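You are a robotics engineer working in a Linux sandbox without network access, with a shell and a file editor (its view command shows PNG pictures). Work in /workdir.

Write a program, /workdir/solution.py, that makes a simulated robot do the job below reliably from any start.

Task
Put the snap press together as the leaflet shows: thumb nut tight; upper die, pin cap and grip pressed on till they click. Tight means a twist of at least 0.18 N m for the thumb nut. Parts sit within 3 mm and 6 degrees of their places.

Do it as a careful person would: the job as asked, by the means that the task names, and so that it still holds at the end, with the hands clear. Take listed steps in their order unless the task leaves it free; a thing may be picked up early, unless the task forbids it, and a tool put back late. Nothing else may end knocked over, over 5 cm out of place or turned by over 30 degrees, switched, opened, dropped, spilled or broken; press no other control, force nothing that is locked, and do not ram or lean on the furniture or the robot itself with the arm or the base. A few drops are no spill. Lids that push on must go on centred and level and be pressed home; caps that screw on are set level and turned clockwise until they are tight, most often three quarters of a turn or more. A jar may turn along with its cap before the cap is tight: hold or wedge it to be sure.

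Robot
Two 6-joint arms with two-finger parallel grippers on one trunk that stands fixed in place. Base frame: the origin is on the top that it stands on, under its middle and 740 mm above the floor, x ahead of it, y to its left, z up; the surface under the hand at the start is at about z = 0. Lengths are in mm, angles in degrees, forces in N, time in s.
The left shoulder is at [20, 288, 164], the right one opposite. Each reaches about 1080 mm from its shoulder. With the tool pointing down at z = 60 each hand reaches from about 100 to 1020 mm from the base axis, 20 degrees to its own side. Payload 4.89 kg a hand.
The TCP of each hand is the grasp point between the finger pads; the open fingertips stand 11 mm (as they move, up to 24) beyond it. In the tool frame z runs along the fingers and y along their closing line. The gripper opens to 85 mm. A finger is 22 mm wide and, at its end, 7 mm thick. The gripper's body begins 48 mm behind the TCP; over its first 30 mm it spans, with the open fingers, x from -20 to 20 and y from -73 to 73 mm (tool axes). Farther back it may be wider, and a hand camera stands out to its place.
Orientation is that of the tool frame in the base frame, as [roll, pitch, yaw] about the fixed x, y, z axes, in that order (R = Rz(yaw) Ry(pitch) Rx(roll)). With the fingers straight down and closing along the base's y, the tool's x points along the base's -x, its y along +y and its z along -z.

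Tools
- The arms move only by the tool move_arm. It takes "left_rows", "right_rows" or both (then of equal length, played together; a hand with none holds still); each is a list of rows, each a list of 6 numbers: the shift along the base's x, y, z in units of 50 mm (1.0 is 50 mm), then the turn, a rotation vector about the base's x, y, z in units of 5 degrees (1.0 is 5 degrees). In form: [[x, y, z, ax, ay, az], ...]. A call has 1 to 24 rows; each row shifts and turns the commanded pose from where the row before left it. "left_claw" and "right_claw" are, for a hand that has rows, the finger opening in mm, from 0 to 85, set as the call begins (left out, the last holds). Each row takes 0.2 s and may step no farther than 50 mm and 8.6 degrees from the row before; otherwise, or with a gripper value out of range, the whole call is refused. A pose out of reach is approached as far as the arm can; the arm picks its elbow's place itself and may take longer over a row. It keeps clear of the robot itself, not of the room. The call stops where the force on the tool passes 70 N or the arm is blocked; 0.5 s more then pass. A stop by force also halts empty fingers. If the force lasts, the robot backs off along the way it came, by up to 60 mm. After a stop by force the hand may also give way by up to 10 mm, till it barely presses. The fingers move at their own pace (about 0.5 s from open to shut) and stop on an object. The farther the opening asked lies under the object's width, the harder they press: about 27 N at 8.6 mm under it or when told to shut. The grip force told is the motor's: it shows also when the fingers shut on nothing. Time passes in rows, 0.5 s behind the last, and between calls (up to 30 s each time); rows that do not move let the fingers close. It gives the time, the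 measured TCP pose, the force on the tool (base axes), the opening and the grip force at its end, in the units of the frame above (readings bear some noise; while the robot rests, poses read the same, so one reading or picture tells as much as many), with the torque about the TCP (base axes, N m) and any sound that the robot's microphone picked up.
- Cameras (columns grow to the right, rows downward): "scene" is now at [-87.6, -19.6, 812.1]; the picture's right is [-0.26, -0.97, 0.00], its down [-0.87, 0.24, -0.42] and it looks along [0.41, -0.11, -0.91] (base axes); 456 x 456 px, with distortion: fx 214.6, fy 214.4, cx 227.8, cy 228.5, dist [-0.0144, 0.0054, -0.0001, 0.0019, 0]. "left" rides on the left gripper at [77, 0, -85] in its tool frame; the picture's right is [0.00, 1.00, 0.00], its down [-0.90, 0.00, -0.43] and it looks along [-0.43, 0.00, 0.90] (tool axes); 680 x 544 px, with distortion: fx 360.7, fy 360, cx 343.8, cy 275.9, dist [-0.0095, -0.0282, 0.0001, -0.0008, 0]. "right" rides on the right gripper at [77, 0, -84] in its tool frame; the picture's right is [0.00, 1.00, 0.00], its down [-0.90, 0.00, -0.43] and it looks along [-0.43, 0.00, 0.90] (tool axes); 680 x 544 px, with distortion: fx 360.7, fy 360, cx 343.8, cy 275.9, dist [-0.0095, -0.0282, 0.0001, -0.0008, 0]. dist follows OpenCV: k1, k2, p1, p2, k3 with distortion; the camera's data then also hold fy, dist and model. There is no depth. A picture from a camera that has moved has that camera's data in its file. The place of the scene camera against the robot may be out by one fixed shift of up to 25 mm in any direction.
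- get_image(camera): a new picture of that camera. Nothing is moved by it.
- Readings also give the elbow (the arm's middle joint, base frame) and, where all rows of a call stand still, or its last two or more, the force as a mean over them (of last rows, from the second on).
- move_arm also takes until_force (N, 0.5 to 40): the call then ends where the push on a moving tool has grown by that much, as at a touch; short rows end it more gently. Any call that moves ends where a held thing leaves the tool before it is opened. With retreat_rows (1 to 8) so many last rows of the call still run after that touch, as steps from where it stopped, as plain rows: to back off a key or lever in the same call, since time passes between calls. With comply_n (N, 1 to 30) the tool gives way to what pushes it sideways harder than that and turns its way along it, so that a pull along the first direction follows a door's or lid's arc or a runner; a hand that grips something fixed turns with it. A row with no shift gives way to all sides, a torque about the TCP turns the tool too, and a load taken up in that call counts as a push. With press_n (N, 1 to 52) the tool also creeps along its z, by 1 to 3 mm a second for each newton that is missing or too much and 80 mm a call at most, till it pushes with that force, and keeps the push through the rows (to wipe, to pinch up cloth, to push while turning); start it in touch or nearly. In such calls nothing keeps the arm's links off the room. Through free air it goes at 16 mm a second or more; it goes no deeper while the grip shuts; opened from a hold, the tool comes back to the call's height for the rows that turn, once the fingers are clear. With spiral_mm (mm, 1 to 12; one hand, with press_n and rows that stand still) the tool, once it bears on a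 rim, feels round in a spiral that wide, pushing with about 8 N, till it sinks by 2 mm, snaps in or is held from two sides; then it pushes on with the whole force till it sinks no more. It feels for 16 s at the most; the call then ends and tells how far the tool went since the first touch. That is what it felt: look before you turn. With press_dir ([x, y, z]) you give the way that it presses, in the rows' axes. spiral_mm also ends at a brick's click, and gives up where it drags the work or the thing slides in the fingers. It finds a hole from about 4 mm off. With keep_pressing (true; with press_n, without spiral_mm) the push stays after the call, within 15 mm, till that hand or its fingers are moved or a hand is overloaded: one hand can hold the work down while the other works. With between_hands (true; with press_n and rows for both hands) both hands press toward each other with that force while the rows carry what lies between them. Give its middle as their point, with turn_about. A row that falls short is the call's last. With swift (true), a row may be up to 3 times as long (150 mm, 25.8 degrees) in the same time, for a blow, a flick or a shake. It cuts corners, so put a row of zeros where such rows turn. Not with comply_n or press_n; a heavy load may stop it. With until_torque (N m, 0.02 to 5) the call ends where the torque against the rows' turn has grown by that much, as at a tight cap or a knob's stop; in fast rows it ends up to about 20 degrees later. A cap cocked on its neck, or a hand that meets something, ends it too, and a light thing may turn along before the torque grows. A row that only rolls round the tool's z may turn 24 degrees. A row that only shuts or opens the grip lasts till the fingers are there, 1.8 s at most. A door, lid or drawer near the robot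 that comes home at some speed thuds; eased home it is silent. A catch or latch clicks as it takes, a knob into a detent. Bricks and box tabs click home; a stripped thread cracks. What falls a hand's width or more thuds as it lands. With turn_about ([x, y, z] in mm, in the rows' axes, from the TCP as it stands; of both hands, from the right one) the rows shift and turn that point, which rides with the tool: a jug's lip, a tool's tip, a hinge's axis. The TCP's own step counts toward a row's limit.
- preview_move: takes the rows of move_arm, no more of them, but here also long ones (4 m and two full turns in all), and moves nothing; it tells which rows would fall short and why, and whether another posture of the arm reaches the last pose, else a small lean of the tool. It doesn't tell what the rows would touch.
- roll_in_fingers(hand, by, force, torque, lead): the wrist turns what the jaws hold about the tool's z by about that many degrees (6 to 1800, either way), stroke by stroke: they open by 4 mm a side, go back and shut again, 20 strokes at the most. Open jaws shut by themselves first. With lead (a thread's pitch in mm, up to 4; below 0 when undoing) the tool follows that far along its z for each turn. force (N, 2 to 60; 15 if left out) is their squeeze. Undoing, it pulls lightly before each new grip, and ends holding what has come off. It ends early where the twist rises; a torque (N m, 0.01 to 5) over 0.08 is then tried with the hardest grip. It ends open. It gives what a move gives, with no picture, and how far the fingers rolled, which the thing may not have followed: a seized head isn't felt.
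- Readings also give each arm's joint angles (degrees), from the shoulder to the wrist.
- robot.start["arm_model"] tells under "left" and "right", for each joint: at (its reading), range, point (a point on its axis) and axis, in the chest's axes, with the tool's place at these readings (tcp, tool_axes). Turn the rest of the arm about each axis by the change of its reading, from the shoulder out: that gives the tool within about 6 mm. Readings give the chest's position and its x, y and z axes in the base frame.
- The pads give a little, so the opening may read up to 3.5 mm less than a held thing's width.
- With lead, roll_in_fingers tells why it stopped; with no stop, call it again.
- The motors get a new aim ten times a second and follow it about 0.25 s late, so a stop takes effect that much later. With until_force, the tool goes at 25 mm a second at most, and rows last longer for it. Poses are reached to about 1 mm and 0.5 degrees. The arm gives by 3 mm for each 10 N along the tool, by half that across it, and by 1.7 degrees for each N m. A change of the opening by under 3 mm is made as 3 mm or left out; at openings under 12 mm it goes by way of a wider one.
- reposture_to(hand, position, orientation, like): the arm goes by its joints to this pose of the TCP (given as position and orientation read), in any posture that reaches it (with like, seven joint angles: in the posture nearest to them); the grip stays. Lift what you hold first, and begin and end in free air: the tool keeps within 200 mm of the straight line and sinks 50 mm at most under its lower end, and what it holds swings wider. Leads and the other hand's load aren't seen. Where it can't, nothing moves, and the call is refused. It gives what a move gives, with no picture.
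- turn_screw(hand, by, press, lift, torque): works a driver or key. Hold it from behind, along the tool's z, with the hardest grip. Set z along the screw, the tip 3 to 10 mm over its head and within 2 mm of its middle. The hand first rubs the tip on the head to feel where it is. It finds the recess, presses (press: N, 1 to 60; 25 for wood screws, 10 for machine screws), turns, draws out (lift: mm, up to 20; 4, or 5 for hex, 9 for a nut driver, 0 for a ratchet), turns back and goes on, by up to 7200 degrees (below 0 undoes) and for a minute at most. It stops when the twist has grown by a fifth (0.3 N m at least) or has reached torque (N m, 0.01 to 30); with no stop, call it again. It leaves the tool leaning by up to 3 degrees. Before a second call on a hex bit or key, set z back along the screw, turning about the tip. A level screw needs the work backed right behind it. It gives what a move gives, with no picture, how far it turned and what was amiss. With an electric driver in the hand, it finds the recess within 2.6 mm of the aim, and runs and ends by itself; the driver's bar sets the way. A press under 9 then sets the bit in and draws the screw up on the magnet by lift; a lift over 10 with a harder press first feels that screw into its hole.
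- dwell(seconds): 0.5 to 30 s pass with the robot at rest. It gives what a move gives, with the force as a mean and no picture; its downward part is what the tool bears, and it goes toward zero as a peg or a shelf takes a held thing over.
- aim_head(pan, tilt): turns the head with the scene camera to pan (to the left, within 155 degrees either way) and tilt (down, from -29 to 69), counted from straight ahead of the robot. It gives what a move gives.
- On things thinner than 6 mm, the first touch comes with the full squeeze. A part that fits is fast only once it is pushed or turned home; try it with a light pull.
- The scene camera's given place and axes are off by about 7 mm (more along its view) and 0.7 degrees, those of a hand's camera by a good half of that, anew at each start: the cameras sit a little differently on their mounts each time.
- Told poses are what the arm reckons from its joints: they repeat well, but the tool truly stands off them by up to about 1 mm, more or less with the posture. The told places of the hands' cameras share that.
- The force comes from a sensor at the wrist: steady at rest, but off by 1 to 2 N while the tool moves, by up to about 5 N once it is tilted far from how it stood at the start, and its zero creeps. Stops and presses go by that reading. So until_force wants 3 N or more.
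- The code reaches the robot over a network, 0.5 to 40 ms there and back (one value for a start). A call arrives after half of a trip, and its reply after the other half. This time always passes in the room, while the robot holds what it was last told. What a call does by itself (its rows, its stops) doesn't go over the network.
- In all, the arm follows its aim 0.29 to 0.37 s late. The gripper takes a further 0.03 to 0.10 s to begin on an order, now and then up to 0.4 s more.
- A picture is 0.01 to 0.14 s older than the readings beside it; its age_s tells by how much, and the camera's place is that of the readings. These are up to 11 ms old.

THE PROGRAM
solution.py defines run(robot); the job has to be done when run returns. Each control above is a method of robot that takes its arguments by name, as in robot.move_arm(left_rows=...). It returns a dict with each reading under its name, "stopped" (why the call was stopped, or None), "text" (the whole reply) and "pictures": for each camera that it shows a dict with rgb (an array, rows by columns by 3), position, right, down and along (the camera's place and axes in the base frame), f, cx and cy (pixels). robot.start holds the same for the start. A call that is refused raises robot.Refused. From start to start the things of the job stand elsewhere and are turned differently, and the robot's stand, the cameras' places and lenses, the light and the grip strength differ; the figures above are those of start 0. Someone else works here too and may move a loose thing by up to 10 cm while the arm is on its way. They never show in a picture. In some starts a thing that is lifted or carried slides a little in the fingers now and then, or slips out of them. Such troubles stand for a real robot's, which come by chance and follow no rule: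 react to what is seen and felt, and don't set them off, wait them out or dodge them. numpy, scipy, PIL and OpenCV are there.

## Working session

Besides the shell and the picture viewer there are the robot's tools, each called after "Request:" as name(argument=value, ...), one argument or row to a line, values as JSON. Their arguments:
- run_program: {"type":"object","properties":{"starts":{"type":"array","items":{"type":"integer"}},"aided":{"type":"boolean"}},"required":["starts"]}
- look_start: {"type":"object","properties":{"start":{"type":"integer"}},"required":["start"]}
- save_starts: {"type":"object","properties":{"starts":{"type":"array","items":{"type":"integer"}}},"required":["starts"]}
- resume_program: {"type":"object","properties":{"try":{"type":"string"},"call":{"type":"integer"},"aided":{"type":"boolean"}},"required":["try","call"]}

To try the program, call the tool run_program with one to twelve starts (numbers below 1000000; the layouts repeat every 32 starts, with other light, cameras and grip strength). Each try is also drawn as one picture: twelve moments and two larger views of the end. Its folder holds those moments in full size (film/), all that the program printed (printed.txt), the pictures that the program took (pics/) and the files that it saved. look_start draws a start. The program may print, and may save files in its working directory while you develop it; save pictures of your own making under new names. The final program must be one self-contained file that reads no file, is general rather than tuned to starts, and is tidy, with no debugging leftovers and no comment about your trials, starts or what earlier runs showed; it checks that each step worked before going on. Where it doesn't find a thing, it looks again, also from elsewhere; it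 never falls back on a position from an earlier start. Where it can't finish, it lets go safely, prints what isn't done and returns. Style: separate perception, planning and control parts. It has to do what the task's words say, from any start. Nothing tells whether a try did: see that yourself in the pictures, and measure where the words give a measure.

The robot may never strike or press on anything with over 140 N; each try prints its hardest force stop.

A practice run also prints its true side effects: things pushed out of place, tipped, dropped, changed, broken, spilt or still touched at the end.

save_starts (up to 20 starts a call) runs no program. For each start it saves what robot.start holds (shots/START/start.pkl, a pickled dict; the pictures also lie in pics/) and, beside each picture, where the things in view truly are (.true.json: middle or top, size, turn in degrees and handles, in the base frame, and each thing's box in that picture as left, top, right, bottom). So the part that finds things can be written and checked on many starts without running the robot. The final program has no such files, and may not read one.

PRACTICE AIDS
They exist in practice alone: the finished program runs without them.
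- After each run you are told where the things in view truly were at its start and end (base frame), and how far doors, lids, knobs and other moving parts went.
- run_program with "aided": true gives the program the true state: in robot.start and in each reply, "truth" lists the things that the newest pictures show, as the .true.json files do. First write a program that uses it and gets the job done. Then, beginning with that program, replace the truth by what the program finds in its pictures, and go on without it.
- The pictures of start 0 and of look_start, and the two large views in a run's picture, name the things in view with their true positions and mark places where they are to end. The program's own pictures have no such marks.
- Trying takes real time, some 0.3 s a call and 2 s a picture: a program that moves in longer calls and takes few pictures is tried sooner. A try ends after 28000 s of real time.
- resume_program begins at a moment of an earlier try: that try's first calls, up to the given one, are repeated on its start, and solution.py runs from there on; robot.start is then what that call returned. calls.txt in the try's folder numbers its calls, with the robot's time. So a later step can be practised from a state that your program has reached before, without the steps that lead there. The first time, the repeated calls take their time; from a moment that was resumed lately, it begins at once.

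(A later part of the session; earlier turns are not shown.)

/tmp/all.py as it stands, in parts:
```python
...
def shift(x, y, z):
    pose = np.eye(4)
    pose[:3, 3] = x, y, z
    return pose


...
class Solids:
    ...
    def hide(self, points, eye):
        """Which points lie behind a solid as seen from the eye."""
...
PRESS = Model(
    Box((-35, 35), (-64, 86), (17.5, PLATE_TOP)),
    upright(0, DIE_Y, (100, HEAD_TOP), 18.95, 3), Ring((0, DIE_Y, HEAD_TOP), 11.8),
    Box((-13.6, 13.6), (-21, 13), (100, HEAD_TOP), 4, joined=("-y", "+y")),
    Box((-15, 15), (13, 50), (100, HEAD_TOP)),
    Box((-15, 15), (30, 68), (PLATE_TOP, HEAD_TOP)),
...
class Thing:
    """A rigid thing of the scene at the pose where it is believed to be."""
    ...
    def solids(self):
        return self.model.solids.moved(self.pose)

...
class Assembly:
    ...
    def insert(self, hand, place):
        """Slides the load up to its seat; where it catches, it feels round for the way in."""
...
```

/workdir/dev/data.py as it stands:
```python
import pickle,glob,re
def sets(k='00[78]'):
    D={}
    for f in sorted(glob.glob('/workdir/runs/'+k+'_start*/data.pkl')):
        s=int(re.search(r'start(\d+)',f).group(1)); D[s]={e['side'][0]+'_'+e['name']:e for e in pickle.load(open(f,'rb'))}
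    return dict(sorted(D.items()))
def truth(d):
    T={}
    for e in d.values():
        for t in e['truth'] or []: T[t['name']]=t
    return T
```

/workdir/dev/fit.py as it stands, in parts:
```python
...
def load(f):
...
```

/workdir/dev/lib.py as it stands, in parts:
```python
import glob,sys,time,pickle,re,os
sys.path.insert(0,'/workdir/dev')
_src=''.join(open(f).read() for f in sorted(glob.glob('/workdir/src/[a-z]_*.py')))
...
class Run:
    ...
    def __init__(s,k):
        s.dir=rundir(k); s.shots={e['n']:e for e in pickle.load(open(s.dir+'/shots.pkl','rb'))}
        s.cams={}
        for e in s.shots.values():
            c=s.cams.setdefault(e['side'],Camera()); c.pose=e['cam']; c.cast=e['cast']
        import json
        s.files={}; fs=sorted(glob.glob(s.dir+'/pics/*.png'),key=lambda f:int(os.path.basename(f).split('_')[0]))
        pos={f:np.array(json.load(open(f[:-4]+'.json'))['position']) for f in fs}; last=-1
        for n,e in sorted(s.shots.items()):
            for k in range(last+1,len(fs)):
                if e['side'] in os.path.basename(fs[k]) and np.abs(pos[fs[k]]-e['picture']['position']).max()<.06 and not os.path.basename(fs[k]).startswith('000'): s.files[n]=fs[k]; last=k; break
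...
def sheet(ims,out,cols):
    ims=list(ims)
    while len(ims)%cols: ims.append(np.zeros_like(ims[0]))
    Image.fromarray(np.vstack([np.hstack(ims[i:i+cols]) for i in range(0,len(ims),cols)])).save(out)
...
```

View /tmp/o.png

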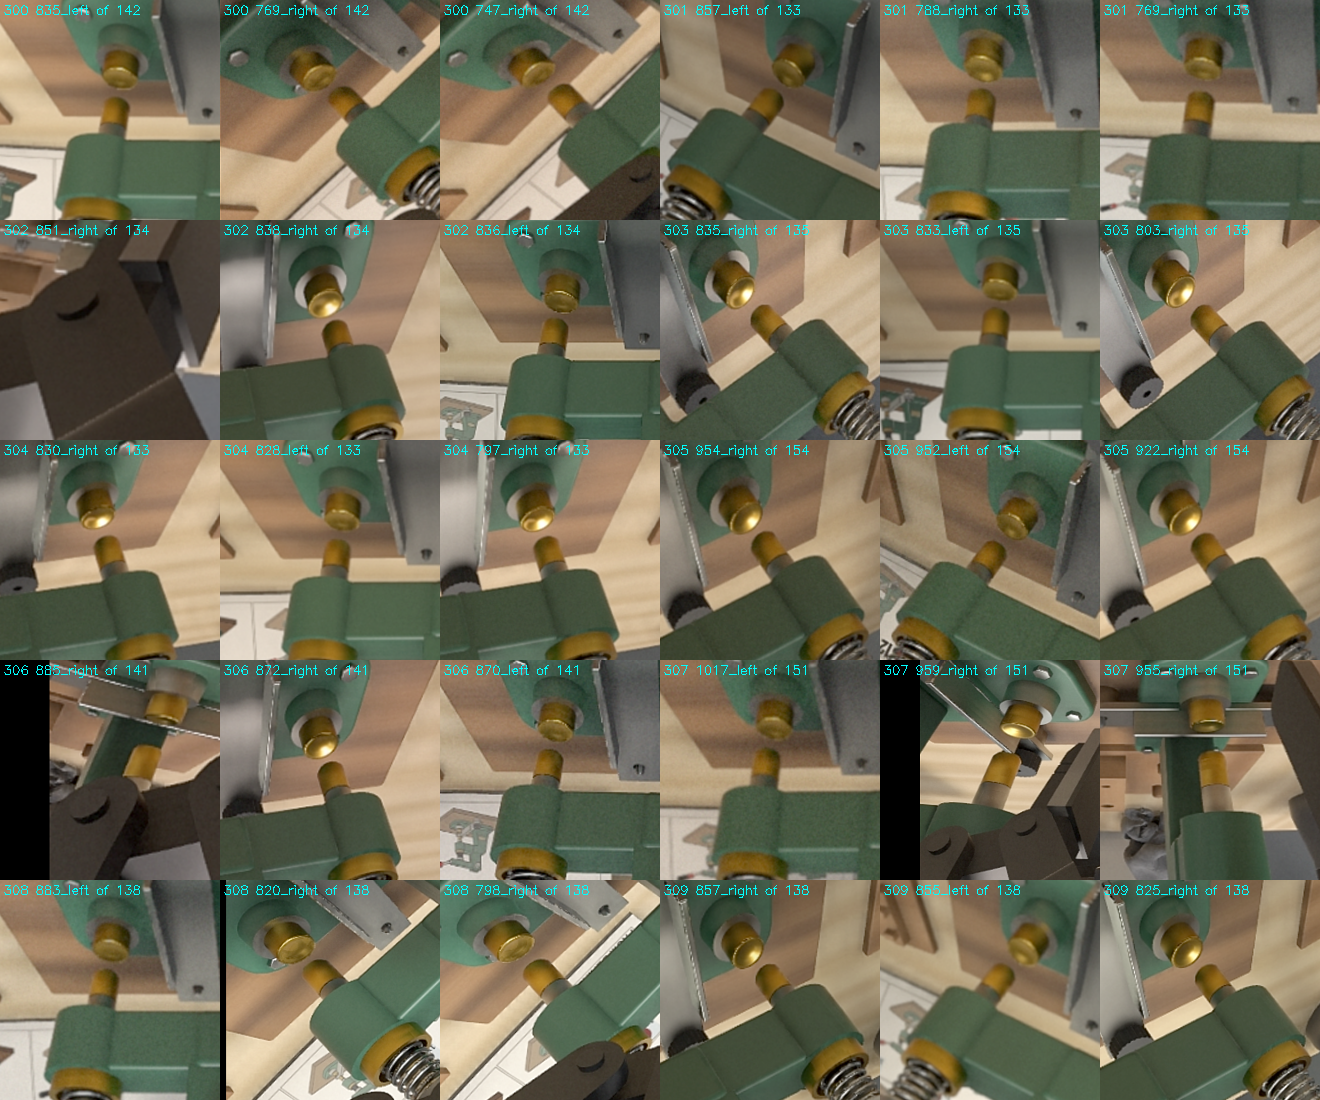

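Request:
run_program(
  starts=[310,311,312,313,314,315,316,317,318,319],
)

```text
start 310: the program ran to its end; ended at 1396 s after 921 calls; force stops 0; side effects: none; picture: runs/055_start310/film.png
truly, at the start (base frame, mm): lower die middle [405.0, 216.0, 31.0], turned 85.0 degrees; edge guide middle [340.0, -250.0, 29.0], turned 0.0 degrees; guide bushing middle [289.0, 308.0, 27.0], turned 100.0 degrees; return spring middle [415.0, 156.0, 10.0], turned 2.0 degrees; ram middle [413.0, 306.0, 53.0], turned 85.0 degrees; press lever middle [415.0, -230.0, 40.0], turned -90.0 degrees; pivot pin middle [260.0, -175.0, 34.0], turned 90.0 degrees; thumb nut middle [287.0, 391.0, 8.0], turned 118.0 degrees; pin cap middle [362.0, -369.0, 7.0], turned -51.0 degrees; lever grip middle [284.0, -337.0, 20.0], turned 93.0 degrees; press leaflet middle [587.0, -178.0, 133.0], turned -91.0 degrees; press frame middle [330.0, 30.0, 98.0], turned -90.0 degrees; small neck band middle [500.0, 347.0, 2.0], its own corners [[465.0, 268.0, 1.0], [531.0, 267.0, 1.0], [534.0, 268.0, 2.0], [468.0, 268.0, 3.0]], 56% lying open; lever board middle [340.0, -245.0, 15.0], turned -90.0 degrees; carton leaflet middle [649.0, 960.0, 373.0], turned -90.0 degrees
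truly, at the end (base frame, mm): lower die middle [328.0, -5.0, 44.0], turned 40.0 degrees; edge guide middle [324.0, 35.0, 41.0], turned -90.0 degrees; guide bushing middle [329.0, -4.0, 121.0], turned 50.0 degrees; return spring middle [330.0, -4.0, 147.0], turned -34.0 degrees; ram middle [330.0, -4.0, 125.0], turned 37.0 degrees; press lever middle [329.0, -9.0, 192.0], turned -91.0 degrees; pivot pin middle [327.0, 61.0, 180.0], turned 90.0 degrees; thumb nut middle [259.0, 35.0, 42.0], turned -52.0 degrees; pin cap middle [352.0, 61.0, 180.0], turned 90.0 degrees; lever grip middle [328.0, -84.0, 199.0], turned 32.0 degrees; press leaflet middle [587.0, -178.0, 133.0], turned -91.0 degrees; small neck band middle [500.0, 347.0, 2.0], its own corners [[465.0, 268.0, 1.0], [531.0, 267.0, 1.0], [534.0, 268.0, 2.0], [468.0, 268.0, 3.0]], 56% lying open; orange shorts middle [275.0, -495.0, 42.0], its own corners (two of the hem, then the upper outer ends) [[227.0, -467.0, 1.0], [261.0, -551.0, 1.0], [313.0, -519.0, 4.0], [312.0, -470.0, 1.0]], the middle of its top edge [349.0, -475.0, 2.0], 19% lying open; grey cardigan middle [295.0, 559.0, 28.0], its own corners (two of the hem, then the upper outer ends) [[303.0, 633.0, 3.0], [365.0, 480.0, 3.0], [294.0, 504.0, 5.0], [238.0, 561.0, 2.0]], the middle of its top edge [353.0, 586.0, 2.0], 16% lying open
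Trouble: the part has slipped out of the fingers.
The snap press is put together.

start 311: the program ran to its end; ended at 1413 s after 875 calls; force stops 0; side effects: none; picture: runs/055_start311/film.png
truly, at the start (base frame, mm): lower die middle [391.0, 238.0, 31.0], turned 93.0 degrees; edge guide middle [343.0, -263.0, 29.0], turned -22.0 degrees; return spring middle [444.0, 316.0, 10.0], turned 91.0 degrees; ram middle [385.0, 328.0, 53.0], turned 93.0 degrees; press lever middle [414.0, -225.0, 40.0], turned -87.0 degrees; pivot pin middle [257.0, -178.0, 34.0], turned 93.0 degrees; thumb nut middle [262.0, 295.0, 16.0], turned -63.0 degrees; pin cap middle [260.0, -248.0, 15.0], turned 93.0 degrees; lever grip middle [263.0, -318.0, 44.0], turned 93.0 degrees; press leaflet middle [602.0, -154.0, 133.0], turned -87.0 degrees; small neck band middle [500.0, 347.0, 2.0], its own corners [[465.0, 268.0, 1.0], [531.0, 267.0, 1.0], [534.0, 268.0, 2.0], [468.0, 268.0, 3.0]], 56% lying open; press frame middle [330.0, 30.0, 98.0], turned -90.0 degrees; carton leaflet middle [649.0, 960.0, 373.0], turned -90.0 degrees; grey cardigan middle [295.0, 559.0, 28.0], its own corners (two of the hem, then the upper outer ends) [[303.0, 633.0, 3.0], [365.0, 480.0, 3.0], [294.0, 504.0, 5.0], [238.0, 561.0, 2.0]], the middle of its top edge [353.0, 586.0, 2.0], 16% lying open; lever board middle [340.0, -244.0, 15.0], turned -87.0 degrees
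truly, at the end (base frame, mm): lower die middle [328.0, -5.0, 44.0], turned 100.0 degrees; edge guide middle [323.0, 35.0, 41.0], turned -90.0 degrees; guide bushing middle [328.0, -4.0, 121.0], turned 77.0 degrees; return spring middle [328.0, -4.0, 147.0], turned -147.0 degrees; ram middle [328.0, -4.0, 125.0], turned 52.0 degrees; press lever middle [329.0, -10.0, 192.0], turned -90.0 degrees; pivot pin middle [327.0, 60.0, 180.0], turned 89.0 degrees; thumb nut middle [258.0, 35.0, 42.0], turned 152.0 degrees; pin cap middle [351.0, 60.0, 180.0], turned -91.0 degrees; lever grip middle [328.0, -86.0, 199.0], turned 171.0 degrees; small neck band middle [500.0, 347.0, 2.0], its own corners [[465.0, 268.0, 1.0], [531.0, 267.0, 1.0], [534.0, 268.0, 2.0], [468.0, 268.0, 3.0]], 56% lying open; press leaflet middle [602.0, -154.0, 133.0], turned -87.0 degrees; orange shorts middle [275.0, -495.0, 42.0], its own corners (two of the hem, then the upper outer ends) [[227.0, -467.0, 1.0], [261.0, -551.0, 1.0], [313.0, -519.0, 4.0], [312.0, -470.0, 1.0]], the middle of its top edge [349.0, -475.0, 2.0], 19% lying open; grey cardigan middle [295.0, 559.0, 28.0], its own corners (two of the hem, then the upper outer ends) [[303.0, 633.0, 3.0], [365.0, 480.0, 3.0], [294.0, 504.0, 5.0], [238.0, 561.0, 2.0]], the middle of its top edge [353.0, 586.0, 2.0], 16% lying open
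The snap press is put together.

start 312: the program ran to its end; ended at 1364 s after 925 calls; force stops 0; side effects: none; picture: runs/055_start312/film.png
truly, at the start (base frame, mm): lower die middle [387.0, 128.0, 31.0], turned 92.0 degrees; edge guide middle [352.0, -339.0, 29.0], turned 176.0 degrees; guide bushing middle [235.0, 284.0, 19.0], turned -23.0 degrees; return spring middle [351.0, 93.0, 21.0], turned -20.0 degrees; ram middle [385.0, 218.0, 53.0], turned 92.0 degrees; press lever middle [419.0, -340.0, 40.0], turned -90.0 degrees; pivot pin middle [264.0, -285.0, 34.0], turned 90.0 degrees; thumb nut middle [365.0, 290.0, 8.0], turned -1.0 degrees; upper die middle [267.0, 125.0, 16.0], turned 92.0 degrees; pin cap middle [286.0, -379.0, 15.0], turned -143.0 degrees; lever grip middle [364.0, -524.0, 12.0], turned 106.0 degrees; press leaflet middle [594.0, -304.0, 133.0], turned -95.0 degrees; small neck band middle [500.0, 247.0, 2.0], its own corners [[465.0, 168.0, 1.0], [531.0, 167.0, 1.0], [534.0, 168.0, 2.0], [468.0, 168.0, 3.0]], 56% lying open; lever board middle [344.0, -355.0, 15.0], turned -90.0 degrees; press frame middle [330.0, -70.0, 98.0], turned -90.0 degrees; small parts board middle [326.0, 172.0, 15.0], turned -88.0 degrees
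truly, at the end (base frame, mm): lower die middle [333.0, -99.0, 50.0], turned 41.0 degrees; edge guide middle [324.0, -65.0, 41.0], turned -90.0 degrees; guide bushing middle [329.0, -105.0, 121.0], turned 151.0 degrees; return spring middle [329.0, -105.0, 147.0], turned -69.0 degrees; ram middle [330.0, -105.0, 125.0], turned 51.0 degrees; press lever middle [330.0, -109.0, 192.0], turned -89.0 degrees; pivot pin middle [326.0, -40.0, 180.0], turned 91.0 degrees; thumb nut middle [259.0, -66.0, 42.0], turned 180.0 degrees; upper die middle [330.0, -105.0, 78.0], turned -76.0 degrees; pin cap middle [351.0, -39.0, 180.0], turned 90.0 degrees; lever grip middle [331.0, -184.0, 199.0], turned 159.0 degrees; press leaflet middle [594.0, -304.0, 133.0], turned -95.0 degrees; small neck band middle [500.0, 247.0, 2.0], its own corners [[465.0, 168.0, 1.0], [531.0, 167.0, 1.0], [534.0, 168.0, 2.0], [468.0, 168.0, 3.0]], 56% lying open; orange shorts middle [275.0, -595.0, 42.0], its own corners (two of the hem, then the upper outer ends) [[227.0, -567.0, 1.0], [261.0, -651.0, 1.0], [313.0, -619.0, 4.0], [312.0, -570.0, 1.0]], the middle of its top edge [349.0, -575.0, 2.0], 19% lying open; grey cardigan middle [295.0, 459.0, 28.0], its own corners (two of the hem, then the upper outer ends) [[303.0, 533.0, 3.0], [365.0, 380.0, 3.0], [294.0, 404.0, 5.0], [238.0, 461.0, 2.0]], the middle of its top edge [353.0, 486.0, 2.0], 16% lying open
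The snap press is put together.

start 313: the program ran to its end; ended at 1274 s after 857 calls; force stops 0; side effects: none; picture: runs/055_start313/film.png
truly, at the start (base frame, mm): lower die middle [390.0, 230.0, 31.0], turned 90.0 degrees; edge guide middle [340.0, -250.0, 29.0], turned 0.0 degrees; guide bushing middle [227.0, 382.0, 19.0], turned 92.0 degrees; return spring middle [345.0, 174.0, 13.0], turned 175.0 degrees; ram middle [390.0, 320.0, 53.0], turned 90.0 degrees; press lever middle [415.0, -230.0, 40.0], turned -90.0 degrees; pivot pin middle [260.0, -175.0, 34.0], turned 90.0 degrees; thumb nut middle [328.0, 400.0, 8.0], turned 121.0 degrees; pin cap middle [351.0, -369.0, 7.0], turned 83.0 degrees; lever grip middle [275.0, -348.0, 19.0], turned 141.0 degrees; small neck band middle [500.0, 347.0, 2.0], its own corners [[465.0, 268.0, 1.0], [531.0, 267.0, 1.0], [534.0, 268.0, 2.0], [468.0, 268.0, 3.0]], 56% lying open; press frame middle [330.0, 30.0, 98.0], turned -90.0 degrees; press leaflet middle [585.0, -246.0, 133.0], turned -89.0 degrees; grey cardigan middle [295.0, 559.0, 28.0], its own corners (two of the hem, then the upper outer ends) [[303.0, 633.0, 3.0], [365.0, 480.0, 3.0], [294.0, 504.0, 5.0], [238.0, 561.0, 2.0]], the middle of its top edge [353.0, 586.0, 2.0], 16% lying open; small parts board middle [330.0, 275.0, 15.0], turned -90.0 degrees; stand foot middle [460.0, -20.0, 781.0], turned -90.0 degrees
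truly, at the end (base frame, mm): lower die middle [329.0, -5.0, 44.0], turned 50.0 degrees; edge guide middle [324.0, 36.0, 41.0], turned -90.0 degrees; guide bushing middle [329.0, -5.0, 121.0], turned 34.0 degrees; return spring middle [328.0, -5.0, 147.0], turned -137.0 degrees; press lever middle [330.0, -8.0, 192.0], turned -90.0 degrees; pivot pin middle [327.0, 61.0, 180.0], turned 90.0 degrees; thumb nut middle [259.0, 35.0, 42.0], turned -30.0 degrees; pin cap middle [352.0, 61.0, 180.0], turned -90.0 degrees; lever grip middle [330.0, -84.0, 199.0], turned 25.0 degrees; press leaflet middle [585.0, -246.0, 133.0], turned -89.0 degrees; reel board middle [440.0, 460.0, 776.0], turned -90.0 degrees; thimble middle [568.0, 465.0, 779.0], turned 90.0 degrees; top parts board middle [640.0, 460.0, 769.0], turned -90.0 degrees; cotton reel middle [405.0, 460.0, 791.0], turned 90.0 degrees; cotton reel middle [405.0, 394.0, 791.0], turned 90.0 degrees; pincushion middle [595.0, 530.0, 791.0], turned 90.0 degrees
The snap press is put together.

start 314: the program ran to its end; ended at 2552 s after 1683 calls; force stops 0; side effects: none; picture: runs/055_start314/film.png
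truly, at the start (base frame, mm): lower die middle [384.0, 233.0, 31.0], turned 89.0 degrees; edge guide middle [340.0, -250.0, 29.0], turned 0.0 degrees; guide bushing middle [306.0, 269.0, 27.0], turned -92.0 degrees; return spring middle [308.0, 201.0, 21.0], turned -86.0 degrees; ram middle [386.0, 323.0, 53.0], turned 89.0 degrees; press lever middle [415.0, -230.0, 40.0], turned -90.0 degrees; pivot pin middle [260.0, -175.0, 34.0], turned 90.0 degrees; thumb nut middle [222.0, 399.0, 8.0], turned 18.0 degrees; upper die middle [264.0, 235.0, 16.0], turned 89.0 degrees; pin cap middle [390.0, -352.0, 15.0], turned 114.0 degrees; press leaflet middle [573.0, -224.0, 133.0], turned -88.0 degrees; small neck band middle [500.0, 348.0, 2.0], its own corners [[465.0, 268.0, 1.0], [531.0, 268.0, 1.0], [534.0, 269.0, 2.0], [468.0, 268.0, 3.0]], 56% lying open; grey cardigan middle [295.0, 559.0, 28.0], its own corners (two of the hem, then the upper outer ends) [[303.0, 633.0, 3.0], [365.0, 480.0, 3.0], [294.0, 504.0, 5.0], [238.0, 561.0, 2.0]], the middle of its top edge [352.0, 586.0, 2.0], 16% lying open; small parts board middle [325.0, 279.0, 15.0], turned -91.0 degrees; press frame middle [330.0, 30.0, 98.0], turned -90.0 degrees; lever board middle [340.0, -245.0, 15.0], turned -90.0 degrees
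truly, at the end (base frame, mm): lower die middle [330.0, -5.0, 44.0], turned 50.0 degrees; edge guide middle [324.0, 35.0, 41.0], turned -90.0 degrees; guide bushing middle [329.0, -5.0, 121.0], turned -137.0 degrees; return spring middle [328.0, -5.0, 147.0], turned -155.0 degrees; ram middle [329.0, -6.0, 125.0], turned 70.0 degrees; press lever middle [329.0, -10.0, 192.0], turned -90.0 degrees; pivot pin middle [536.0, 49.0, 7.0], turned -76.0 degrees; thumb nut middle [259.0, 35.0, 42.0], turned -130.0 degrees; upper die middle [329.0, -6.0, 78.0], turned 81.0 degrees; pin cap middle [390.0, -352.0, 15.0], turned 114.0 degrees; lever grip middle [274.0, -385.0, 15.0], turned -175.0 degrees; press leaflet middle [573.0, -224.0, 133.0], turned -88.0 degrees; small neck band middle [500.0, 348.0, 2.0], its own corners [[465.0, 268.0, 1.0], [531.0, 268.0, 1.0], [534.0, 269.0, 2.0], [468.0, 268.0, 3.0]], 56% lying open; orange shorts middle [275.0, -495.0, 42.0], its own corners (two of the hem, then the upper outer ends) [[227.0, -467.0, 1.0], [262.0, -551.0, 1.0], [313.0, -519.0, 4.0], [312.0, -469.0, 1.0]], the middle of its top edge [349.0, -475.0, 2.0], 19% lying open; grey cardigan middle [295.0, 559.0, 28.0], its own corners (two of the hem, then the upper outer ends) [[303.0, 633.0, 3.0], [365.0, 480.0, 3.0], [294.0, 504.0, 5.0], [238.0, 561.0, 2.0]], the middle of its top edge [352.0, 586.0, 2.0], 16% lying open
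Trouble: the upper die has been moved.
Trouble: the part has slipped out of the fingers.
Trouble: the pivot pin is not to be found.
Trouble: the pivot pin is not to be found.
Trouble: the pivot pin is not to be found.
Trouble: the pivot pin is not to be found.
Trouble: the pivot pin is not to be found.
Trouble: the right arm finds no free way.
Trouble: the pivot pin is not to be found.
Trouble: the pivot pin is not to be found.
Trouble: the pivot pin is not to be found.
Not done: pivot pin, pin cap, lever grip.

start 315: the program ran to its end; ended at 1296 s after 902 calls; force stops 0; side effects: none; picture: runs/055_start315/film.png
truly, at the start (base frame, mm): lower die middle [383.0, 177.0, 31.0], turned 85.0 degrees; edge guide middle [340.0, -300.0, 29.0], turned 0.0 degrees; guide bushing middle [348.0, 302.0, 27.0], turned 90.0 degrees; return spring middle [448.0, 215.0, 10.0], turned 92.0 degrees; ram middle [391.0, 267.0, 53.0], turned 85.0 degrees; press lever middle [415.0, -280.0, 40.0], turned -90.0 degrees; pivot pin middle [260.0, -225.0, 34.0], turned 90.0 degrees; thumb nut middle [242.0, 253.0, 16.0], turned 122.0 degrees; pin cap middle [281.0, -326.0, 15.0], turned -41.0 degrees; lever grip middle [305.0, -417.0, 17.0], turned -175.0 degrees; press leaflet middle [577.0, -221.0, 133.0], turned -90.0 degrees; small neck band middle [500.0, 297.0, 2.0], its own corners [[465.0, 218.0, 1.0], [531.0, 217.0, 1.0], [534.0, 218.0, 2.0], [468.0, 218.0, 3.0]], 56% lying open; press frame middle [330.0, -20.0, 98.0], turned -90.0 degrees; lever board middle [340.0, -295.0, 15.0], turned -90.0 degrees; small parts board middle [327.0, 227.0, 15.0], turned -95.0 degrees
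truly, at the end (base frame, mm): lower die middle [330.0, -56.0, 44.0], turned 30.0 degrees; edge guide middle [324.0, -16.0, 41.0], turned -90.0 degrees; guide bushing middle [329.0, -56.0, 121.0], turned 40.0 degrees; return spring middle [330.0, -57.0, 147.0], turned -19.0 degrees; ram middle [329.0, -56.0, 125.0], turned 40.0 degrees; press lever middle [330.0, -61.0, 192.0], turned -89.0 degrees; pivot pin middle [327.0, 9.0, 180.0], turned 90.0 degrees; thumb nut middle [259.0, -17.0, 42.0], turned -19.0 degrees; pin cap middle [352.0, 9.0, 180.0], turned 90.0 degrees; lever grip middle [331.0, -136.0, 199.0], turned 102.0 degrees; press leaflet middle [577.0, -221.0, 133.0], turned -90.0 degrees; small neck band middle [500.0, 297.0, 2.0], its own corners [[465.0, 218.0, 1.0], [531.0, 217.0, 1.0], [534.0, 218.0, 2.0], [468.0, 218.0, 3.0]], 56% lying open; orange shorts middle [275.0, -545.0, 42.0], its own corners (two of the hem, then the upper outer ends) [[227.0, -517.0, 1.0], [261.0, -601.0, 1.0], [313.0, -569.0, 4.0], [312.0, -520.0, 1.0]], the middle of its top edge [349.0, -525.0, 2.0], 19% lying open; grey cardigan middle [295.0, 509.0, 28.0], its own corners (two of the hem, then the upper outer ends) [[303.0, 583.0, 3.0], [365.0, 430.0, 3.0], [294.0, 454.0, 5.0], [238.0, 511.0, 2.0]], the middle of its top edge [353.0, 536.0, 2.0], 16% lying open
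The snap press is put together.

start 316: the program ran to its end; ended at 1390 s after 912 calls; force stops 0; side effects: none; picture: runs/055_start316/film.png
truly, at the start (base frame, mm): lower die middle [390.0, 191.0, 31.0], turned 95.0 degrees; edge guide middle [340.0, -300.0, 29.0], turned 0.0 degrees; guide bushing middle [341.0, 212.0, 27.0], turned 121.0 degrees; return spring middle [428.0, 133.0, 10.0], turned 7.0 degrees; ram middle [382.0, 280.0, 53.0], turned 95.0 degrees; press lever middle [415.0, -280.0, 40.0], turned -90.0 degrees; pivot pin middle [260.0, -225.0, 34.0], turned 90.0 degrees; thumb nut middle [255.0, 319.0, 10.0], turned 12.0 degrees; upper die middle [271.0, 180.0, 16.0], turned 95.0 degrees; pin cap middle [295.0, -341.0, 15.0], turned -19.0 degrees; lever grip middle [252.0, -445.0, 12.0], turned -128.0 degrees; press leaflet middle [614.0, -180.0, 133.0], turned -91.0 degrees; small neck band middle [500.0, 297.0, 2.0], its own corners [[465.0, 218.0, 1.0], [531.0, 217.0, 1.0], [534.0, 218.0, 2.0], [468.0, 218.0, 3.0]], 56% lying open; press frame middle [330.0, -20.0, 98.0], turned -90.0 degrees; stand foot middle [460.0, -70.0, 781.0], turned -90.0 degrees; lever board middle [340.0, -295.0, 15.0], turned -90.0 degrees
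truly, at the end (base frame, mm): lower die middle [330.0, -56.0, 44.0], turned 100.0 degrees; edge guide middle [325.0, -16.0, 41.0], turned -90.0 degrees; guide bushing middle [329.0, -55.0, 121.0], turned 81.0 degrees; return spring middle [329.0, -55.0, 147.0], turned 48.0 degrees; ram middle [329.0, -56.0, 125.0], turned 50.0 degrees; press lever middle [329.0, -59.0, 192.0], turned -90.0 degrees; pivot pin middle [327.0, 10.0, 180.0], turned 90.0 degrees; pin cap middle [352.0, 10.0, 180.0], turned 90.0 degrees; lever grip middle [329.0, -135.0, 199.0], turned -63.0 degrees; reel board middle [440.0, 410.0, 776.0], turned -90.0 degrees; top parts board middle [640.0, 410.0, 769.0], turned -90.0 degrees; cotton reel middle [405.0, 410.0, 791.0], turned 90.0 degrees; cotton reel middle [405.0, 344.0, 791.0], turned 90.0 degrees; cotton reel middle [405.0, 476.0, 791.0], turned 90.0 degrees; small neck band middle [500.0, 297.0, 2.0], its own corners [[465.0, 218.0, 1.0], [531.0, 217.0, 1.0], [534.0, 218.0, 2.0], [468.0, 218.0, 3.0]], 56% lying open; brass rod middle [480.0, 360.0, 812.0], turned 90.0 degrees
The snap press is put together.

start 317: the program ran to its end; ended at 1291 s after 932 calls; force stops 0; side effects: none; picture: runs/055_start317/film.png
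truly, at the start (base frame, mm): lower die middle [390.0, 130.0, 31.0], turned 90.0 degrees; edge guide middle [340.0, -350.0, 29.0], turned 0.0 degrees; guide bushing middle [248.0, 298.0, 19.0], turned -140.0 degrees; return spring middle [264.0, 94.0, 21.0], turned -23.0 degrees; ram middle [390.0, 220.0, 53.0], turned 90.0 degrees; press lever middle [415.0, -330.0, 40.0], turned -90.0 degrees; pivot pin middle [260.0, -275.0, 34.0], turned 90.0 degrees; thumb nut middle [349.0, 270.0, 9.0], turned -152.0 degrees; upper die middle [270.0, 130.0, 16.0], turned 90.0 degrees; pin cap middle [385.0, -406.0, 15.0], turned -3.0 degrees; lever grip middle [262.0, -318.0, 20.0], turned 54.0 degrees; press leaflet middle [586.0, -295.0, 133.0], turned -93.0 degrees; small neck band middle [500.0, 247.0, 2.0], its own corners [[465.0, 168.0, 1.0], [531.0, 167.0, 1.0], [534.0, 168.0, 2.0], [468.0, 168.0, 3.0]], 56% lying open; small parts board middle [330.0, 175.0, 15.0], turned -90.0 degrees; press frame middle [330.0, -70.0, 98.0], turned -90.0 degrees; lever board middle [340.0, -345.0, 15.0], turned -90.0 degrees
truly, at the end (base frame, mm): lower die middle [329.0, -106.0, 44.0], turned 40.0 degrees; edge guide middle [324.0, -65.0, 41.0], turned -89.0 degrees; guide bushing middle [330.0, -106.0, 121.0], turned -164.0 degrees; return spring middle [330.0, -106.0, 147.0], turned -29.0 degrees; ram middle [329.0, -106.0, 125.0], turned 9.0 degrees; press lever middle [330.0, -108.0, 192.0], turned -90.0 degrees; pivot pin middle [327.0, -39.0, 180.0], turned 90.0 degrees; thumb nut middle [259.0, -65.0, 42.0], turned 26.0 degrees; upper die middle [329.0, -106.0, 78.0], turned 137.0 degrees; pin cap middle [352.0, -39.0, 180.0], turned -90.0 degrees; lever grip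 middle [329.0, -184.0, 199.0], turned 94.0 degrees; press leaflet middle [586.0, -295.0, 133.0], turned -93.0 degrees; small neck band middle [500.0, 247.0, 2.0], its own corners [[465.0, 168.0, 1.0], [531.0, 167.0, 1.0], [534.0, 168.0, 2.0], [468.0, 168.0, 3.0]], 56% lying open; orange shorts middle [275.0, -595.0, 42.0], its own corners (two of the hem, then the upper outer ends) [[227.0, -567.0, 1.0], [261.0, -651.0, 1.0], [313.0, -619.0, 4.0], [312.0, -570.0, 1.0]], the middle of its top edge [349.0, -575.0, 2.0], 19% lying open; grey cardigan middle [295.0, 459.0, 28.0], its own corners (two of the hem, then the upper outer ends) [[303.0, 533.0, 3.0], [365.0, 380.0, 3.0], [294.0, 404.0, 5.0], [238.0, 461.0, 2.0]], the middle of its top edge [353.0, 486.0, 2.0], 16% lying open
Trouble: the part has slipped out of the fingers.
The snap press is put together.

start 318: the program ran to its end; ended at 1356 s after 904 calls; force stops 0; side effects: none; picture: runs/055_start318/film.png
truly, at the start (base frame, mm): lower die middle [395.0, 232.0, 31.0], turned 95.0 degrees; edge guide middle [363.0, -316.0, 26.0], turned -17.0 degrees; guide bushing middle [295.0, 292.0, 27.0], turned -24.0 degrees; return spring middle [427.0, 261.0, 21.0], turned 105.0 degrees; ram middle [388.0, 321.0, 53.0], turned 95.0 degrees; press lever middle [426.0, -238.0, 40.0], turned -92.0 degrees; pivot pin middle [273.0, -177.0, 34.0], turned 88.0 degrees; thumb nut middle [249.0, 347.0, 16.0], turned -14.0 degrees; upper die middle [276.0, 221.0, 16.0], turned 95.0 degrees; pin cap middle [284.0, -286.0, 15.0], turned -7.0 degrees; lever grip middle [254.0, -346.0, 19.0], turned -165.0 degrees; press leaflet middle [579.0, -247.0, 133.0], turned -90.0 degrees; small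 neck band middle [500.0, 347.0, 2.0], its own corners [[465.0, 268.0, 1.0], [531.0, 267.0, 1.0], [534.0, 268.0, 2.0], [468.0, 268.0, 3.0]], 56% lying open; press frame middle [330.0, 30.0, 98.0], turned -90.0 degrees; small parts board middle [332.0, 271.0, 15.0], turned -85.0 degrees; grey cardigan middle [295.0, 559.0, 28.0], its own corners (two of the hem, then the upper outer ends) [[303.0, 633.0, 3.0], [365.0, 480.0, 3.0], [294.0, 504.0, 5.0], [238.0, 561.0, 2.0]], the middle of its top edge [353.0, 586.0, 2.0], 16% lying open
truly, at the end (base frame, mm): lower die middle [329.0, -5.0, 44.0], turned 60.0 degrees; edge guide middle [324.0, 34.0, 41.0], turned -90.0 degrees; guide bushing middle [329.0, -5.0, 121.0], turned -74.0 degrees; return spring middle [329.0, -6.0, 147.0], turned 59.0 degrees; ram middle [329.0, -5.0, 125.0], turned 30.0 degrees; press lever middle [329.0, -11.0, 192.0], turned -90.0 degrees; pivot pin middle [326.0, 59.0, 180.0], turned 90.0 degrees; thumb nut middle [259.0, 34.0, 42.0], turned -165.0 degrees; pin cap middle [351.0, 59.0, 180.0], turned 90.0 degrees; lever grip middle [329.0, -87.0, 199.0], turned 124.0 degrees; press leaflet middle [579.0, -247.0, 133.0], turned -90.0 degrees; small neck band middle [500.0, 347.0, 2.0], its own corners [[465.0, 268.0, 1.0], [531.0, 267.0, 1.0], [534.0, 268.0, 2.0], [468.0, 268.0, 3.0]], 56% lying open; orange shorts middle [275.0, -495.0, 42.0], its own corners (two of the hem, then the upper outer ends) [[227.0, -467.0, 1.0], [261.0, -551.0, 1.0], [313.0, -519.0, 4.0], [312.0, -470.0, 1.0]], the middle of its top edge [349.0, -475.0, 2.0], 19% lying open; grey cardigan middle [295.0, 559.0, 28.0], its own corners (two of the hem, then the upper outer ends) [[303.0, 633.0, 3.0], [365.0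, 480.0, 3.0], [294.0, 504.0, 5.0], [238.0, 561.0, 2.0]], the middle of its top edge [353.0, 586.0, 2.0], 16% lying open
The snap press is put together.

start 319: the program ran to its end; ended at 1276 s after 857 calls; force stops 0; side effects: none; picture: runs/055_start319/film.png
truly, at the start (base frame, mm): lower die middle [397.0, 220.0, 31.0], turned 87.0 degrees; edge guide middle [363.0, -324.0, 24.0], turned -4.0 degrees; guide bushing middle [260.0, 330.0, 27.0], turned 59.0 degrees; return spring middle [381.0, 368.0, 13.0], turned 99.0 degrees; ram middle [402.0, 310.0, 53.0], turned 87.0 degrees; press lever middle [415.0, -230.0, 40.0], turned -90.0 degrees; thumb nut middle [283.0, 398.0, 8.0], turned -30.0 degrees; lever grip middle [290.0, -335.0, 20.0], turned 87.0 degrees; press leaflet middle [596.0, -222.0, 133.0], turned -92.0 degrees; small neck band middle [500.0, 348.0, 2.0], its own corners [[465.0, 268.0, 1.0], [531.0, 268.0, 1.0], [534.0, 269.0, 2.0], [468.0, 268.0, 3.0]], 56% lying open; press frame middle [330.0, 30.0, 98.0], turned -90.0 degrees; lever board middle [340.0, -245.0, 15.0], turned -90.0 degrees; grey cardigan middle [295.0, 559.0, 28.0], its own corners (two of the hem, then the upper outer ends) [[303.0, 633.0, 3.0], [365.0, 480.0, 3.0], [294.0, 504.0, 5.0], [238.0, 561.0, 2.0]], the middle of its top edge [352.0, 586.0, 2.0], 16% lying open; small parts board middle [340.0, 269.0, 15.0], turned -93.0 degrees
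truly, at the end (base frame, mm): lower die middle [329.0, -5.0, 44.0], turned 50.0 degrees; edge guide middle [324.0, 35.0, 41.0], turned -90.0 degrees; guide bushing middle [329.0, -5.0, 121.0], turned 30.0 degrees; return spring middle [329.0, -5.0, 147.0], turned -21.0 degrees; press lever middle [329.0, -8.0, 192.0], turned -90.0 degrees; pivot pin middle [327.0, 61.0, 180.0], turned 90.0 degrees; thumb nut middle [259.0, 35.0, 42.0], turned 171.0 degrees; pin cap middle [352.0, 61.0, 180.0], turned 90.0 degrees; lever grip middle [329.0, -84.0, 199.0], turned 116.0 degrees; press leaflet middle [596.0, -222.0, 133.0], turned -92.0 degrees; small neck band middle [500.0, 348.0, 2.0], its own corners [[465.0, 268.0, 1.0], [531.0, 268.0, 1.0], [534.0, 269.0, 2.0], [468.0, 268.0, 3.0]], 56% lying open; orange shorts middle [275.0, -495.0, 42.0], its own corners (two of the hem, then the upper outer ends) [[227.0, -467.0, 1.0], [262.0, -551.0, 1.0], [313.0, -519.0, 4.0], [312.0, -469.0, 1.0]], the middle of its top edge [349.0, -475.0, 2.0], 19% lying open; grey cardigan middle [295.0, 559.0, 28.0], its own corners (two of the hem, then the upper outer ends) [[303.0, 633.0, 3.0], [365.0, 480.0, 3.0], [294.0, 504.0, 5.0], [238.0, 561.0, 2.0]], the middle of its top edge [352.0, 586.0, 2.0], 16% lying open
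The snap press is put together.
```

```bash
cd /workdir; cat > /tmp/t141.py <<'E'
import sys; sys.path.insert(0,'/workdir/dev')
from lib import *
import json
run,pt,y0,lo,hi,W=sys.argv[1],np.array(eval(sys.argv[2]),float),float(sys.argv[3]),int(sys.argv[4]),int(sys.argv[5]),float(sys.argv[6])
fs=sorted(glob.glob(f'/workdir/runs/{run}/pics/*.png'),key=lambda f:int(os.path.basename(f).split('_')[0]))
P=Thing('press',PRESS,shift(329,y0,0)); ims=[]; Z=165
for f in fs:
    n=int(os.path.basename(f).split('_')[0])
    if not lo<=n<=hi: continue
    j=json.load(open(f[:-4]+'.json')); e=np.array(j['position']); R=np.column_stack([j['right'],j['down'],j['along']])
    l=(pt-e)@R
    if l[2]<50: continue
    u=l[:2]/l[2]*j['f']+[j['cx'],j['cy']]
    if not(10<u[0]<670 and 10<u[1]<534) or P.solids.hide(np.array([pt+(0,0,4)]),e).any(): continue
    im=np.array(Image.open(f).convert('RGB')); S=Z/(W*j['f']/l[2])
    M=np.array([[S,0,Z/2-S*u[0]],[0,S,Z/2-S*u[1]]]); t=cv2.warpAffine((255*(im/255.)**.7).astype(np.uint8),M,(Z,Z),flags=cv2.INTER_CUBIC)
    cv2.putText(t,f'{os.path.basename(f)[:-4]} {l[2]:.0f}',(3,14),0,.42,(0,255,255)); ims.append(t)
print(len(ims)); sheet(ims[:56],sys.argv[7],8)
E
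export OMP_NUM_THREADS=1; python3 /tmp/t141.py 055_start312 "(329,-105,55)" -70 330 1100 70 /tmp/o.png;  python3 /tmp/t141.py 055_start314 "(536,49,7)" 30 700 2100 120 /tmp/o2.png
```

```text
31
93
```

View /tmp/o.png

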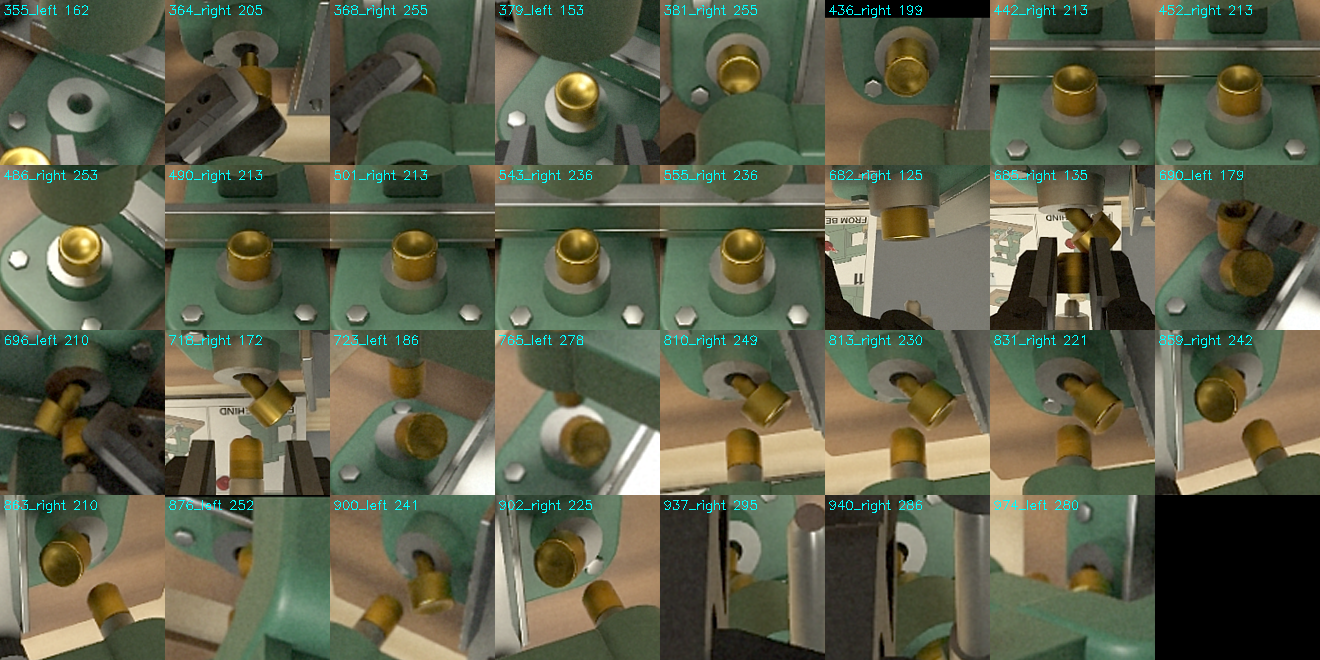

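View /tmp/o2.png

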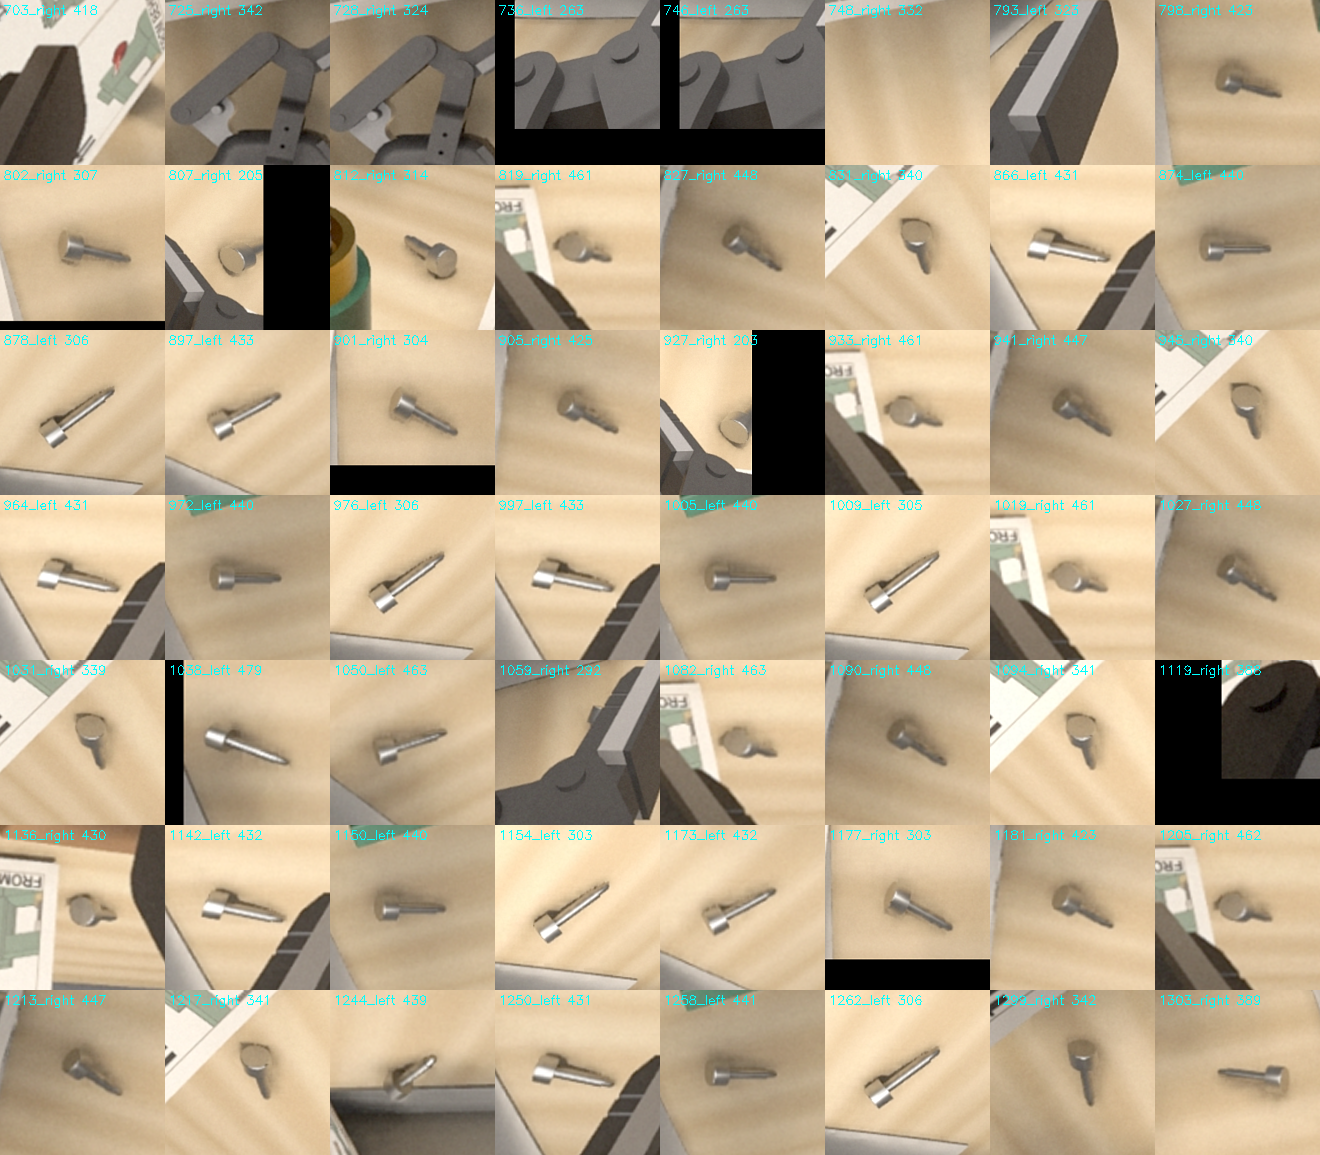

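```bash
cd /workdir && ls runs/055_start312/pics | grep png | awk -F_ '$1>555 && $1<730' | tr '\n' ' '; python3 - <<'E'
from PIL import Image
import json,numpy as np
d='/workdir/runs/055_start312/pics/'
import glob
fs=[glob.glob(d+f'{n}_*.png')[0] for n in (682,685,690,696)]
W=Image.new('RGB',(1360,1088))
for k,f in enumerate(fs):
    im=np.array(Image.open(f).convert('RGB')); W.paste(Image.fromarray((255*(im/255.)**.7).astype(np.uint8)),(680*(k%2),544*(k//2))); j=json.load(open(f[:-4]+'.json')); print(f,j['position'],j['along'],j.keys())
W.save('/tmp/o.png')
E
sed -n 570,670p runs/055_start312/calls.txt | tr '\n' ';'
```

```text
560_left.png 566_left.png 572_left.png 576_left.png 593_left.png 597_left.png 607_left.png 610_left.png 624_left.png 628_left.png 634_left.png 640_left.png 654_left.png 658_left.png 668_right.png 674_right.png 682_right.png 685_right.png 690_left.png 696_left.png 716_left.png 718_right.png 723_left.png /workdir/runs/055_start312/pics/682_right.png [196.1, -136.6, 62.4] [0.9708, -0.1688, -0.1705] dict_keys(['position', 'right', 'down', 'along', 'f', 'cx', 'cy', 'fy', 'dist', 'model', 'age_s'])
/workdir/runs/055_start312/pics/685_right.png [195.3, -81.6, 62.8] [0.9709, -0.1692, -0.1699] dict_keys(['position', 'right', 'down', 'along', 'f', 'cx', 'cy', 'fy', 'dist', 'model', 'age_s'])
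/workdir/runs/055_start312/pics/690_left.png [433.5, -44.9, 189.4] [-0.4881, -0.2824, -0.8259] dict_keys(['position', 'right', 'down', 'along', 'f', 'cx', 'cy', 'fy', 'dist', 'model', 'age_s'])
/workdir/runs/055_start312/pics/696_left.png [375.9, -279.3, 174.8] [-0.2432, 0.9103, -0.3349] dict_keys(['position', 'right', 'down', 'along', 'f', 'cx', 'cy', 'fy', 'dist', 'model', 'age_s'])
570 854.0 s preview_move;571 856.0 s move_arm;572 856.2 s preview_move;573 857.4 s move_arm;574 858.7 s move_arm;575 859.6 s move_arm;576 859.6 s get_image;577 859.8 s preview_move;578 864.2 s move_arm;579 865.1 s move_arm;580 865.1 s get_image;581 880.7 s move_arm;582 880.8 s preview_move;583 885.5 s move_arm;584 886.3 s move_arm;585 886.3 s get_image;586 888.5 s move_arm;587 890.0 s move_arm;588 891.4 s move_arm;589 892.9 s move_arm;590 893.8 s move_arm;591 893.8 s get_image;592 894.7 s move_arm;593 895.8 s move_arm;594 897.9 s move_arm;595 897.9 s preview_move;596 898.8 s move_arm;597 901.9 s move_arm;598 903.0 s move_arm;599 903.0 s preview_move;600 905.1 s move_arm;601 905.2 s preview_move;602 906.5 s move_arm;603 907.8 s move_arm;604 908.6 s move_arm;605 908.6 s get_image;606 908.9 s preview_move;607 913.3 s move_arm;608 914.2 s move_arm;609 914.2 s get_image;610 929.0 s preview_move;611 931.9 s move_arm;612 933.2 s move_arm;613 935.5 s preview_move;614 941.0 s move_arm;615 946.5 s move_arm;616 947.9 s move_arm;617 948.8 s move_arm;618 948.8 s get_image;619 950.9 s move_arm;620 952.4 s move_arm;621 953.9 s move_arm;622 955.3 s move_arm;623 956.2 s move_arm;624 956.2 s get_image;625 957.1 s move_arm;626 958.2 s move_arm;627 960.3 s move_arm;628 961.2 s preview_move;629 966.6 s move_arm;630 969.3 s move_arm;631 970.2 s move_arm;632 970.2 s get_image;633 973.1 s move_arm;634 973.9 s move_arm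;635 974.0 s get_image;636 974.3 s preview_move;637 977.6 s move_arm;638 978.4 s move_arm;639 978.5 s get_image;640 978.5 s preview_move;641 979.4 s move_arm;642 980.0 s preview_move;643 985.5 s move_arm;644 986.4 s move_arm;645 986.4 s get_image;646 988.2 s move_arm;647 989.7 s move_arm;648 989.9 s preview_move;649 994.7 s move_arm;650 996.2 s move_arm;651 998.3 s move_arm;652 1000.2 s move_arm;653 1001.4 s move_arm;654 1002.7 s move_arm;655 1004.0 s move_arm;656 1005.2 s move_arm;657 1006.3 s move_arm;658 1007.4 s move_arm;659 1007.5 s preview_move;660 1007.5 s preview_move;661 1009.5 s move_arm;662 1009.6 s preview_move;663 1011.1 s move_arm;664 1011.9 s move_arm;665 1012.0 s get_image;666 1012.8 s move_arm;667 1012.9 s get_image;668 1013.5 s preview_move;669 1018.4 s move_arm;670 1019.9 s move_arm;
```

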